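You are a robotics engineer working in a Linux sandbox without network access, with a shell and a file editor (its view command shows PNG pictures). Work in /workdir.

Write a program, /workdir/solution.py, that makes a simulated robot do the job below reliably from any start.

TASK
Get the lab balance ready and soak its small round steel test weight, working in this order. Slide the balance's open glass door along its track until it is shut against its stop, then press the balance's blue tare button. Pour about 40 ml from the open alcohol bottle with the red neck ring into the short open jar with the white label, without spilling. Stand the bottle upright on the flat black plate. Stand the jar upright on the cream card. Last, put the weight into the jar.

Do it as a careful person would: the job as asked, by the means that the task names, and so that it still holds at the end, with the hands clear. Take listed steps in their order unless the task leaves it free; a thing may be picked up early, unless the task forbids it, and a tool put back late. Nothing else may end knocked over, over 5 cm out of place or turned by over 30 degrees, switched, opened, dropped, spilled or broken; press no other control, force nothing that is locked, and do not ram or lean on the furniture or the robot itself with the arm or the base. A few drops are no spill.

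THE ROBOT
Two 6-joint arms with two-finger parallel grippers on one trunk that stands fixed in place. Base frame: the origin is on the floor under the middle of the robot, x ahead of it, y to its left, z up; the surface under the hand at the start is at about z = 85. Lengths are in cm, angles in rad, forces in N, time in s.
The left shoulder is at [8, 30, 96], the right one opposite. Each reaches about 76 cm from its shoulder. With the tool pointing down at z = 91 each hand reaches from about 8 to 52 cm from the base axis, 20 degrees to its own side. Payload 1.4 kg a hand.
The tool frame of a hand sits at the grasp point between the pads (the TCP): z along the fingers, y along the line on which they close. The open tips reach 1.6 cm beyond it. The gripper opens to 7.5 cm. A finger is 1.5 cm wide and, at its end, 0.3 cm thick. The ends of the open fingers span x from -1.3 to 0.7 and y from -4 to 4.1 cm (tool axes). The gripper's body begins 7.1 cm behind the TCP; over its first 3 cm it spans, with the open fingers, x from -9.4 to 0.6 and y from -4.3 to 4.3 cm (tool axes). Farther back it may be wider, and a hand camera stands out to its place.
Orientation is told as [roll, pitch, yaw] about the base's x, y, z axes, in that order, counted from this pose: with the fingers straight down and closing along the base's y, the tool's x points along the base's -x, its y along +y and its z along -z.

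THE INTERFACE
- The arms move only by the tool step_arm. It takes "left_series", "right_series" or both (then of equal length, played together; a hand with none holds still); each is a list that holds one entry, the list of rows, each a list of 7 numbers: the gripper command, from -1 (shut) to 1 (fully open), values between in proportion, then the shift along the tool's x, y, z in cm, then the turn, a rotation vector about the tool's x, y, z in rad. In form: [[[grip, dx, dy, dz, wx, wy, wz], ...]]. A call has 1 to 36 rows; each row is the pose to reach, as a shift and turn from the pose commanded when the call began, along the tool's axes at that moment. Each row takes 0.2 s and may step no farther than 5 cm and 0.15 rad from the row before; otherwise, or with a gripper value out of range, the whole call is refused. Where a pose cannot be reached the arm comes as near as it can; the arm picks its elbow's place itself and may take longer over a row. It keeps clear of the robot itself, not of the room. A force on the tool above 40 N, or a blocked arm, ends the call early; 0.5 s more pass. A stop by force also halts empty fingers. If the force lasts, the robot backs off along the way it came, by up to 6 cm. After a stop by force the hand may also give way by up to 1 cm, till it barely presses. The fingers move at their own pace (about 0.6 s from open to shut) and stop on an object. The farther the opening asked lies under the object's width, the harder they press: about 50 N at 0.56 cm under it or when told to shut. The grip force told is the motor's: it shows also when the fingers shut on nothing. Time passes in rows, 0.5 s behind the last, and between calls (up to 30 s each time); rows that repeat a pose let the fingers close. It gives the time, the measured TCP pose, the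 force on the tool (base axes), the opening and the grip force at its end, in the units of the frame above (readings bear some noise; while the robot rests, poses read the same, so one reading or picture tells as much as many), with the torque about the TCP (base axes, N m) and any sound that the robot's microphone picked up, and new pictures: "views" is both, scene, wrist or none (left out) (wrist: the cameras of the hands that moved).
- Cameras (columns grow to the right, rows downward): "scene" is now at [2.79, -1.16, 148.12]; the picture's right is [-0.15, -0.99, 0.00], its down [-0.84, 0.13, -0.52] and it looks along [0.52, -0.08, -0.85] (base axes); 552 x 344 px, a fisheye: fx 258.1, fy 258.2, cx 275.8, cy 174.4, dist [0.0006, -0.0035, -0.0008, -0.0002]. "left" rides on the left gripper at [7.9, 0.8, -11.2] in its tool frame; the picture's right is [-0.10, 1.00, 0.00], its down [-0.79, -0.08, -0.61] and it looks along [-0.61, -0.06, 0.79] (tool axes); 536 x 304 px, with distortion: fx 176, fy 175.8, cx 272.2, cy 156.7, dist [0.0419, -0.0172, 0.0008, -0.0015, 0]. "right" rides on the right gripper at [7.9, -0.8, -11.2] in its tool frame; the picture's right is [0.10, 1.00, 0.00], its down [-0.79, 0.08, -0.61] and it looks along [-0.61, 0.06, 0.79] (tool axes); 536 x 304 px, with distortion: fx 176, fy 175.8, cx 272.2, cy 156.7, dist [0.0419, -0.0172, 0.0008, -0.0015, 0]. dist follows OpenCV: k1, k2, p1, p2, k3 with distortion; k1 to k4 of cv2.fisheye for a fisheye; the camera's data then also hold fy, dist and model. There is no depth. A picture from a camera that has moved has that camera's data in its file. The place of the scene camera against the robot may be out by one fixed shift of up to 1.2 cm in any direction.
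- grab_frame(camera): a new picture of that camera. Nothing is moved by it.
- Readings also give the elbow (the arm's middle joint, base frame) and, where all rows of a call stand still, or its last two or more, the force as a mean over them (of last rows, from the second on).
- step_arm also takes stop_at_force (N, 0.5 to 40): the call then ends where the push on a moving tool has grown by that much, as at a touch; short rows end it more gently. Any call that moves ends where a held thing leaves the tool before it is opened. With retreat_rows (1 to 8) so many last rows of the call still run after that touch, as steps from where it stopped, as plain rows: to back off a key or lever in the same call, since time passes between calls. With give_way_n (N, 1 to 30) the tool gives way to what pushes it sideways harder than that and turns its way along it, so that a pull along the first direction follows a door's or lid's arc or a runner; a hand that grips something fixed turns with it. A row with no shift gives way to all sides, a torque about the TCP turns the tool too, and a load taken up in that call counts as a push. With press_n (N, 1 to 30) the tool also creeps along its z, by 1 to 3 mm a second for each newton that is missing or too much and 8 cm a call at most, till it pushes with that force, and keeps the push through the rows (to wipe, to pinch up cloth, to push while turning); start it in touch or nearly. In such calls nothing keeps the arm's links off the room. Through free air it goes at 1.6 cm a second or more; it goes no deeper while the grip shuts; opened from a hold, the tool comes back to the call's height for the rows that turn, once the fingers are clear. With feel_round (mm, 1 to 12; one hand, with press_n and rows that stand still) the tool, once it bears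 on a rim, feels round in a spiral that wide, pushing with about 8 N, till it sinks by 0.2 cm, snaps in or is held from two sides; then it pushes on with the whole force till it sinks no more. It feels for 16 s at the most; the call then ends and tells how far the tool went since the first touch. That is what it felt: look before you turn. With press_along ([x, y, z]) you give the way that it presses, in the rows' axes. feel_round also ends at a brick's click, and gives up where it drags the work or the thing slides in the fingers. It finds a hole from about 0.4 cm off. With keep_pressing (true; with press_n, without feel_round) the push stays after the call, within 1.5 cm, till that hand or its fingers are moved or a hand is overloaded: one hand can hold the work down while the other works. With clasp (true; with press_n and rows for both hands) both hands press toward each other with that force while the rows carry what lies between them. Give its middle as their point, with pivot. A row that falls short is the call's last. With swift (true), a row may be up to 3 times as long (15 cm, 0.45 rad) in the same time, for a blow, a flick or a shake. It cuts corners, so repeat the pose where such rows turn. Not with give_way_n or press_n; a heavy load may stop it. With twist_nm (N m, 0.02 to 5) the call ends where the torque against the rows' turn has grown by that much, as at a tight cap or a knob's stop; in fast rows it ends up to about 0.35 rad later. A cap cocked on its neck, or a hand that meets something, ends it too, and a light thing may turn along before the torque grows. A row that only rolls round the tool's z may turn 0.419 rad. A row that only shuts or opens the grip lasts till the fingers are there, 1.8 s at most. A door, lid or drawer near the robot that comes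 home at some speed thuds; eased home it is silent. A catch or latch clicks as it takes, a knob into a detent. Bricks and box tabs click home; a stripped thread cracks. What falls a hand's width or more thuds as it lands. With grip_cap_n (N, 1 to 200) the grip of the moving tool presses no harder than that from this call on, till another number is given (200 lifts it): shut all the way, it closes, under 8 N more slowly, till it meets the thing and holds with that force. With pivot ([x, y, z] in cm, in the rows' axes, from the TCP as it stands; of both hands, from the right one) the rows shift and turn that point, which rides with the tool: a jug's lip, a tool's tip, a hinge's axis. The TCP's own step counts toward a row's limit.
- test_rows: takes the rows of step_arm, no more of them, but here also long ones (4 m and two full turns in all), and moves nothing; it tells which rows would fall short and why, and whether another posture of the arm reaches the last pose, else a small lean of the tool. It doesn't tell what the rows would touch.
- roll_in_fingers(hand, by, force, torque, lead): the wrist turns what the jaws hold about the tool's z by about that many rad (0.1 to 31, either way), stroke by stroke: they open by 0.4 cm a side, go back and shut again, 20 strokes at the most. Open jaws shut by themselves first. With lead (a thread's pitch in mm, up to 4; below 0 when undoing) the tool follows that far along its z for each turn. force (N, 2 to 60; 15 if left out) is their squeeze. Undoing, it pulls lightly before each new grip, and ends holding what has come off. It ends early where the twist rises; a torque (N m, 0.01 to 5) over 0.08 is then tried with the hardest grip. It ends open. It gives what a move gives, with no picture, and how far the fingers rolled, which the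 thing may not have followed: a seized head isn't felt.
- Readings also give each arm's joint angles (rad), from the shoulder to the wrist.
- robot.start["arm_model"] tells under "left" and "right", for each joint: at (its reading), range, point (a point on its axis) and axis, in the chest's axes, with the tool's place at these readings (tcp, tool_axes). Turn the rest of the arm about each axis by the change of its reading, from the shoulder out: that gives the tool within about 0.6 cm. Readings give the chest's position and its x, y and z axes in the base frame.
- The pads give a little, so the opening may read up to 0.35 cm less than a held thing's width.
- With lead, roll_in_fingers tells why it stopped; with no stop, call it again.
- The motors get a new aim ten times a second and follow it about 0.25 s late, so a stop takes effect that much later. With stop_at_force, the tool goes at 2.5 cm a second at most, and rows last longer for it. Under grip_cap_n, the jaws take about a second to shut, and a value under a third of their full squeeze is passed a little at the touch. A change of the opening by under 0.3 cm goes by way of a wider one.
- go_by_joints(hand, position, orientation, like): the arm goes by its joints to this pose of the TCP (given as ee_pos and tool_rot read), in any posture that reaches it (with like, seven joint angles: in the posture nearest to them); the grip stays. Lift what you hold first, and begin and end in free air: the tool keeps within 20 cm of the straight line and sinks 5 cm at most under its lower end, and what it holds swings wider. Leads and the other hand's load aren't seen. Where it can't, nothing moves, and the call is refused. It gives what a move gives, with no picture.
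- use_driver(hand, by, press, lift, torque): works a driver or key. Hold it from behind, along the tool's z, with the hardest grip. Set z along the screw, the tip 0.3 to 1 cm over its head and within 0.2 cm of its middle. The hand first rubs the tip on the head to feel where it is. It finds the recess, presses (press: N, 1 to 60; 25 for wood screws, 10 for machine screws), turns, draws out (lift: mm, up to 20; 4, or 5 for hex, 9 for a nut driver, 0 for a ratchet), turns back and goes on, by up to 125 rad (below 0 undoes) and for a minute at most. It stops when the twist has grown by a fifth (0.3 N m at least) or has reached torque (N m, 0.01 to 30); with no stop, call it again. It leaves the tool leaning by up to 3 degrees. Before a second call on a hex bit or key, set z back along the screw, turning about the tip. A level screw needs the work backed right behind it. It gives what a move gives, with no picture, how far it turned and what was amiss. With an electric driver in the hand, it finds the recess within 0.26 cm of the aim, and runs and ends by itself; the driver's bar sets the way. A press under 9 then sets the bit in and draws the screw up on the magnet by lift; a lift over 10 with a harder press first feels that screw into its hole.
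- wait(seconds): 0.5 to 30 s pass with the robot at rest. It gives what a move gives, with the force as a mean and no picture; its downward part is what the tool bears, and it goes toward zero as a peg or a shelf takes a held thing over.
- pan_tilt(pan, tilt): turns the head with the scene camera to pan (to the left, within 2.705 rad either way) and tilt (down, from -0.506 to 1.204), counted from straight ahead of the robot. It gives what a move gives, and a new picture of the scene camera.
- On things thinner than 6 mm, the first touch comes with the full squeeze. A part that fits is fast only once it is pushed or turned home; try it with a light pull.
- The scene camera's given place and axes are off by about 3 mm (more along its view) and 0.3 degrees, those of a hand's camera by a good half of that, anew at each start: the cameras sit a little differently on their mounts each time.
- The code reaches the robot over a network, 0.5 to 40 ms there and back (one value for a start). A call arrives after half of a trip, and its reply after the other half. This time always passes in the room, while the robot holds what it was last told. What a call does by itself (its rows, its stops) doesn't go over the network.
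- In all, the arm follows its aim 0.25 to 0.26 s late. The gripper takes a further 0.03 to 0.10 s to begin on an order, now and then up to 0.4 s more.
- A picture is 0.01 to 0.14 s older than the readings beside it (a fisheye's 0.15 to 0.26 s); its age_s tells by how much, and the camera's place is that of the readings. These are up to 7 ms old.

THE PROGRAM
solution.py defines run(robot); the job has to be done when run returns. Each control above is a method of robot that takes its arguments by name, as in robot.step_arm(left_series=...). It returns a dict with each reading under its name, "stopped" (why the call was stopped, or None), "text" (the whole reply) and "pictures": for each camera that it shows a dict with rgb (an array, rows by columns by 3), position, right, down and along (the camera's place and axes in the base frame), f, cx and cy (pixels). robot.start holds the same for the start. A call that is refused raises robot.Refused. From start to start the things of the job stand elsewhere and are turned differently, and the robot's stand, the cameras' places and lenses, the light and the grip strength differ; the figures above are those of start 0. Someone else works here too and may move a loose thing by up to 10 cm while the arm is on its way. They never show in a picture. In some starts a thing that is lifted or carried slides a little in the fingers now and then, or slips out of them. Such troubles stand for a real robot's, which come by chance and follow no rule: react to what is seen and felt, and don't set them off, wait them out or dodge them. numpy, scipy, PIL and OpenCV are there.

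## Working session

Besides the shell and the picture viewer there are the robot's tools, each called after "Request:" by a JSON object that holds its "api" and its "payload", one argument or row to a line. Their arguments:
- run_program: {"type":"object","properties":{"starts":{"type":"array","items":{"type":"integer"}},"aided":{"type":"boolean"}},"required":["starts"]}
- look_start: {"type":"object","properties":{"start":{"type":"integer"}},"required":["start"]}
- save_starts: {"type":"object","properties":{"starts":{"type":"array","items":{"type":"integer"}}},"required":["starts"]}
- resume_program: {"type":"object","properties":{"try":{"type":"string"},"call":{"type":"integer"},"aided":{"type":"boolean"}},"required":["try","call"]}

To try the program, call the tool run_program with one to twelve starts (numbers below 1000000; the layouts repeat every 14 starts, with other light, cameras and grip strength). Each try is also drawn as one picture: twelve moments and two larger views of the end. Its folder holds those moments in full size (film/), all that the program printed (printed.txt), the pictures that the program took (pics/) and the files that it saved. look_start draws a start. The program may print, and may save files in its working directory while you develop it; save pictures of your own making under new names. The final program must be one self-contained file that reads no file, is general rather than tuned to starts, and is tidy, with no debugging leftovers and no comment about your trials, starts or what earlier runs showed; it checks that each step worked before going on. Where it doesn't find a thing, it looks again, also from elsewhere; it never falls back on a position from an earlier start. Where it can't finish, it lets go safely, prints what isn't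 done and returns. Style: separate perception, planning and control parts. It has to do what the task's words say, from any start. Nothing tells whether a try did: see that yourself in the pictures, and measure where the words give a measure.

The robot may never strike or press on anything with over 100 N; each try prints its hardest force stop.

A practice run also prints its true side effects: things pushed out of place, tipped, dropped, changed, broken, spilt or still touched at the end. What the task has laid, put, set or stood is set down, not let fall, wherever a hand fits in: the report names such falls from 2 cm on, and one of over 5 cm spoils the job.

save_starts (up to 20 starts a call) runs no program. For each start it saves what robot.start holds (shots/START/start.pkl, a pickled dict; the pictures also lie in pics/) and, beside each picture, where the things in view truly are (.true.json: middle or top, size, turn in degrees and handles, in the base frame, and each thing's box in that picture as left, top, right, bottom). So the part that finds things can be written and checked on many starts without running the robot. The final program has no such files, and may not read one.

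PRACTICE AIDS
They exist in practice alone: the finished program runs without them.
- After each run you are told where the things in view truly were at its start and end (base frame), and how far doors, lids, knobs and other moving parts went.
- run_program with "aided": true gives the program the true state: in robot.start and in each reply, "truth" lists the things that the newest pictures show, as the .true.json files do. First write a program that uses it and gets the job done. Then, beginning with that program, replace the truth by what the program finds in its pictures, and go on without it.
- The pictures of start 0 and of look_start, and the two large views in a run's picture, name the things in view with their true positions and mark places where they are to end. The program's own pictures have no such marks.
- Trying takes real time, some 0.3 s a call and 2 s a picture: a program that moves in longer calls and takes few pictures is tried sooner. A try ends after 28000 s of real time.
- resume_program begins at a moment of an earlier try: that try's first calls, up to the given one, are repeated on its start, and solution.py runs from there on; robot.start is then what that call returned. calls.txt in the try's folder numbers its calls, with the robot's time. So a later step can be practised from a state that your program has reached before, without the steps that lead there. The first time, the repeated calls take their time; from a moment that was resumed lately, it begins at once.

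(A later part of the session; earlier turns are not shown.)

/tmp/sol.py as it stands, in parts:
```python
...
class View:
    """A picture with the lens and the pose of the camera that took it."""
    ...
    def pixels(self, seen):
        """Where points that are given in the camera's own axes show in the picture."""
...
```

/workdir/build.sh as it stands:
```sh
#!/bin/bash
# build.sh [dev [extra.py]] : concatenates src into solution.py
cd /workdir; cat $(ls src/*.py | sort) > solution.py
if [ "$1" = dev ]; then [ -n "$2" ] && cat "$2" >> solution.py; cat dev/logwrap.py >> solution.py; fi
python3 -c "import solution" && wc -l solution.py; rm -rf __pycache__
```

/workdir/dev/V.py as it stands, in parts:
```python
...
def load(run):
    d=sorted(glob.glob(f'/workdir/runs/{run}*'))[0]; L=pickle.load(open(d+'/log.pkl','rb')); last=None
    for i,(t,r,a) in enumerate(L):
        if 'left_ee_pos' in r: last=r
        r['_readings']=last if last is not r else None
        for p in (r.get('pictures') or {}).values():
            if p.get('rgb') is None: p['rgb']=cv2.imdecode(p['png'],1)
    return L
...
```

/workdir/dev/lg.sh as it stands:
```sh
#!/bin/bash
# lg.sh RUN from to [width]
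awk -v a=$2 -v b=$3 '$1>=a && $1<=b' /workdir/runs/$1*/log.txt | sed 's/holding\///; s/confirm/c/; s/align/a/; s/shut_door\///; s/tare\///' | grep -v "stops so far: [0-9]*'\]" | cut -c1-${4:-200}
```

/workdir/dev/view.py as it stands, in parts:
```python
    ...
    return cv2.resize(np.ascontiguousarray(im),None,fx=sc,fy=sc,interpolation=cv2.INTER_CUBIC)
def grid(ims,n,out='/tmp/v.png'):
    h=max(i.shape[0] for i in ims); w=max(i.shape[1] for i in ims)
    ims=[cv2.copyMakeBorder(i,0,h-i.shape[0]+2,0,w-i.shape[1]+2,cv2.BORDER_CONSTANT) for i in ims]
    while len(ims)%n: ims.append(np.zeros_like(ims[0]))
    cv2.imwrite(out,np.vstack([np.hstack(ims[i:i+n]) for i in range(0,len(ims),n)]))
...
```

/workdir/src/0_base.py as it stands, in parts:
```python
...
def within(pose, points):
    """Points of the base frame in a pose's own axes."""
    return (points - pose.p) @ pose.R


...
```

Request:
{"api": "run_program", "payload": {
  "starts": [3,9,11,24],
  "aided": true
}}

```text
start 3: the program ran to its end; ended at 340 s after 200 calls; force stops 0; side effects: none; picture: runs/014_start3/film.png
truly, at the start (base frame, cm): lab balance side door middle [70.1, 0.9, 104.2], slid to 10.8 (shut 0.0, open 10.8); alcohol bottle middle [48.9, -6.6, 91.4], turned 63.0 degrees; nozzle tip jar middle [45.5, 17.4, 89.4], turned -99.0 degrees; black shim plate middle [45.4, -20.8, 85.1], turned -138.0 degrees; lot card middle [45.1, 5.7, 85.0], turned 50.0 degrees; test weight middle [43.7, 37.2, 86.8], turned -104.0 degrees; lab beaker middle [56.0, -25.0, 89.7], turned -90.0 degrees; nozzle tip middle [50.0, -43.0, 86.5], turned -90.0 degrees; nozzle tip middle [50.0, -46.0, 86.5], turned -90.0 degrees; sponge middle [61.0, -41.0, 86.6]; curing box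 cord middle [70.8, 44.4, 85.8]; lid middle [75.0, -25.0, 85.8], turned -90.0 degrees; curing box plug middle [75.8, 40.0, 90.2], turned -90.0 degrees; balance pan middle [73.6, 15.2, 94.3], turned -150.0 degrees; lab balance middle [72.3, 17.5, 100.5], turned -150.0 degrees; degreaser spray bottle middle [77.0, -47.0, 96.2], turned 110.0 degrees
truly, at the end (base frame, cm): lab balance side door middle [64.7, 10.2, 104.2], slid to 0.0 (shut 0.0, open 10.8); lab balance tare button middle [62.4, 22.6, 91.1], slid to -0.0 (shut 0.0, open 0.2); alcohol bottle middle [45.7, -21.3, 91.7], turned 52.0 degrees; nozzle tip jar middle [44.0, 6.3, 89.4], turned -112.0 degrees; black shim plate middle [45.4, -20.8, 85.1], turned -138.0 degrees; lot card middle [44.6, 6.0, 85.0], turned 50.0 degrees; test weight middle [44.1, 6.7, 86.6], turned -125.0 degrees; nozzle tip middle [50.0, -46.0, 86.5], turned -90.0 degrees; nozzle tip middle [50.0, -43.0, 86.5], turned -90.0 degrees; nozzle tip middle [50.0, -40.0, 86.5], turned -90.0 degrees; nozzle tip middle [50.0, -37.0, 86.5], turned -90.0 degrees; pre-inked stamp middle [50.0, 70.0, 88.7], turned -90.0 degrees
truly, parts that move: lab balance side door slides from 0 (shut) to 108 (open) mm: 108 at the start, -0 to 108 on the way, 0 at the end; white print button slides from 0 (shut) to 4 (open) mm: -0 at the start, -0 to -0 on the way, -0 at the end; printer power switch turns from 0 (shut) to 90 (open) degrees: 90 at the start, 90 to 90 on the way, 90 at the end; lab balance tare button slides from 0 (shut) to 2 (open) mm: -0 at the start, -0 to 2 on the way, -0 at the end; purple start button slides from 0 (shut) to 4 (open) mm: -0 at the start, -0 to -0 on the way, -0 at the end; curing box drawer slides from 0 (shut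) to 160 (open) mm: 0 at the start, 0 to 0 on the way, 0 at the end; degreaser spray bottle trigger turns from 0 (shut) to 20 (open) degrees: -0 at the start, -0 to -0 on the way, -0 at the end
110   POUR (True, array([45.65, 17.24, 85.  ])) 2.25 -17.8 -62.8 2.3 tilt 81.66
calls 200 pics 76 cpu 75

start 9: the program ran to its end; ended at 353 s after 201 calls; force stops 0; side effects: none; picture: runs/014_start9/film.png
truly, at the start (base frame, cm): lab balance side door middle [70.1, 0.9, 104.2], slid to 10.8 (shut 0.0, open 10.8); alcohol bottle middle [60.2, -9.1, 91.4], turned -13.0 degrees; nozzle tip jar middle [50.3, 20.7, 89.4], turned 7.0 degrees; black shim plate middle [58.7, -3.0, 85.1], turned -155.0 degrees; lot card middle [45.7, 9.3, 85.0], turned -4.0 degrees; test weight middle [50.8, 32.0, 86.8], turned -88.0 degrees; nozzle tip middle [50.0, -43.0, 86.5], turned -90.0 degrees; lab beaker middle [56.0, -25.0, 89.7], turned -90.0 degrees; nozzle tip middle [50.0, -46.0, 86.5], turned -90.0 degrees; sponge middle [61.0, -41.0, 86.6]; curing box cord middle [70.8, 44.4, 85.8]; lid middle [75.0, -25.0, 85.8], turned -90.0 degrees; curing box plug middle [75.8, 40.0, 90.2], turned -90.0 degrees; balance pan middle [73.6, 15.2, 94.3], turned -150.0 degrees; lab balance middle [72.3, 17.5, 100.5], turned -150.0 degrees; degreaser spray bottle middle [77.0, -47.0, 96.2], turned 110.0 degrees
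truly, at the end (base frame, cm): lab balance side door middle [64.7, 10.2, 104.2], slid to 0.0 (shut 0.0, open 10.8); lab balance tare button middle [62.4, 22.6, 91.1], slid to -0.0 (shut 0.0, open 0.2); alcohol bottle middle [59.2, -3.2, 91.7], turned -10.0 degrees; nozzle tip jar middle [45.6, 9.4, 89.4], turned -15.0 degrees; black shim plate middle [58.7, -3.0, 85.1], turned -155.0 degrees; lot card middle [45.7, 9.3, 85.0], turned -4.0 degrees; test weight middle [45.5, 9.6, 87.2], turned -119.0 degrees; nozzle tip middle [50.0, -46.0, 86.5], turned -90.0 degrees; nozzle tip middle [50.0, -43.0, 86.5], turned -90.0 degrees; nozzle tip middle [50.0, -40.0, 86.5], turned -90.0 degrees; nozzle tip middle [50.0, -37.0, 86.5], turned -90.0 degrees; pre-inked stamp middle [50.0, 70.0, 88.7], turned -90.0 degrees
truly, parts that move: lab balance side door slides from 0 (shut) to 108 (open) mm: 108 at the start, -0 to 108 on the way, 0 at the end; white print button slides from 0 (shut) to 4 (open) mm: -0 at the start, -0 to -0 on the way, -0 at the end; printer power switch turns from 0 (shut) to 90 (open) degrees: 90 at the start, 90 to 90 on the way, 90 at the end; lab balance tare button slides from 0 (shut) to 2 (open) mm: -0 at the start, -0 to 2 on the way, -0 at the end; purple start button slides from 0 (shut) to 4 (open) mm: -0 at the start, -0 to -0 on the way, -0 at the end; curing box drawer slides from 0 (shut) to 160 (open) mm: 0 at the start, 0 to 0 on the way, 0 at the end; curing time dial turns from 0 (shut) to 180 (open) degrees: 0 at the start, 0 to 0 on the way, 0 at the end
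 28 !! shut_door/_push_door:1946 None ['heard: thud']
 51   find jar scene True [50.31 20.73 85.  ] [49.34 26.54 85.  ] 0.0 [0.63 1.  ]
 92   POUR (True, array([49.1 , 26.35, 85.  ])) 2.25 -4.58 -49.58 2.3 tilt 81.41
calls 201 pics 79 cpu 84

start 11: the program ran to its end; ended at 355 s after 199 calls; force stops 0; side effects: none; picture: runs/014_start11/film.png
truly, at the start (base frame, cm): lab balance side door middle [75.1, 5.9, 104.2], slid to 10.8 (shut 0.0, open 10.8); alcohol bottle middle [66.1, -10.3, 91.4], turned 131.0 degrees; nozzle tip jar middle [51.0, 25.3, 89.4], turned 151.0 degrees; black shim plate middle [49.0, -12.5, 85.1], turned -36.0 degrees; lot card middle [52.2, 9.5, 85.0], turned 175.0 degrees; test weight middle [50.8, 46.0, 86.8], turned 51.0 degrees; nozzle tip middle [55.0, -32.0, 86.5], turned -90.0 degrees; nozzle tip middle [55.0, -35.0, 86.5], turned -90.0 degrees; nozzle tip middle [55.0, -38.0, 86.5], turned -90.0 degrees; nozzle tip middle [55.0, -41.0, 86.5], turned -90.0 degrees; lab beaker middle [61.0, -20.0, 89.7], turned -90.0 degrees; sponge middle [66.0, -36.0, 86.6]; lid middle [80.0, -20.0, 85.8], turned -90.0 degrees; degreaser spray bottle middle [82.0, -42.0, 96.2], turned 110.0 degrees
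truly, at the end (base frame, cm): lab balance side door middle [69.7, 15.2, 104.2], slid to 0.0 (shut 0.0, open 10.8); lab balance tare button middle [67.4, 27.6, 91.1], slid to -0.0 (shut 0.0, open 0.2); alcohol bottle middle [49.2, -12.8, 91.7], turned 121.0 degrees; nozzle tip jar middle [52.1, 9.5, 89.4], turned 132.0 degrees; black shim plate middle [49.0, -12.5, 85.1], turned -36.0 degrees; lot card middle [52.2, 9.5, 85.0], turned 175.0 degrees; test weight middle [48.9, 48.3, 86.2], turned 34.0 degrees; nozzle tip middle [55.0, -41.0, 86.5], turned -90.0 degrees; nozzle tip middle [55.0, -38.0, 86.5], turned -90.0 degrees; nozzle tip middle [55.0, -35.0, 86.5], turned -90.0 degrees; nozzle tip middle [55.0, -32.0, 86.5], turned -90.0 degrees
truly, parts that move: lab balance side door slides from 0 (shut) to 108 (open) mm: 108 at the start, -0 to 108 on the way, 0 at the end; lab balance tare button slides from 0 (shut) to 2 (open) mm: -0 at the start, -0 to 2 on the way, -0 at the end; printer power switch turns from 0 (shut) to 90 (open) degrees: 90 at the start, 90 to 90 on the way, 90 at the end; white print button slides from 0 (shut) to 4 (open) mm: -0 at the start, -0 to -0 on the way, -0 at the end; curing box drawer slides from 0 (shut) to 160 (open) mm: 0 at the start, 0 to 0 on the way, 0 at the end; curing time dial turns from 0 (shut) to 180 (open) degrees: 0 at the start, 0 to 0 on the way, 0 at the end
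 60 !! pour/travel stopped in row 17 (left hand): the held thing left the tool; the commanded pose is now the measured one ['stopped in row 17 (left hand): the held thing left the tool; the commanded 
 65   find bottle scene True [49.23  0.61 85.  ] [54.4  -3.24 85.  ] 0.0 [0.64 1.  ]
recovered
116   POUR (True, array([51.06, 25.27, 85.  ])) 2.25 -5.9 -50.9 2.3 tilt 81.72
193 !! soak/_dip:2080/travel stopped in row 7 (left hand): the held thing left the tool; the commanded pose is now the measured one ['stopped in row 7 (left hand): the held thing left the tool; the co
198   find weight scene True [52.13 39.79 85.  ] [ 81.26 -41.63  85.  ] 0.0 [0.75 1.  ]
recovered
Stopped, as no hand can take the weight in a way that serves. Not done: put the weight into the jar.
calls 199 pics 81 cpu 88

start 24: the simulator could not run this start; take another
```

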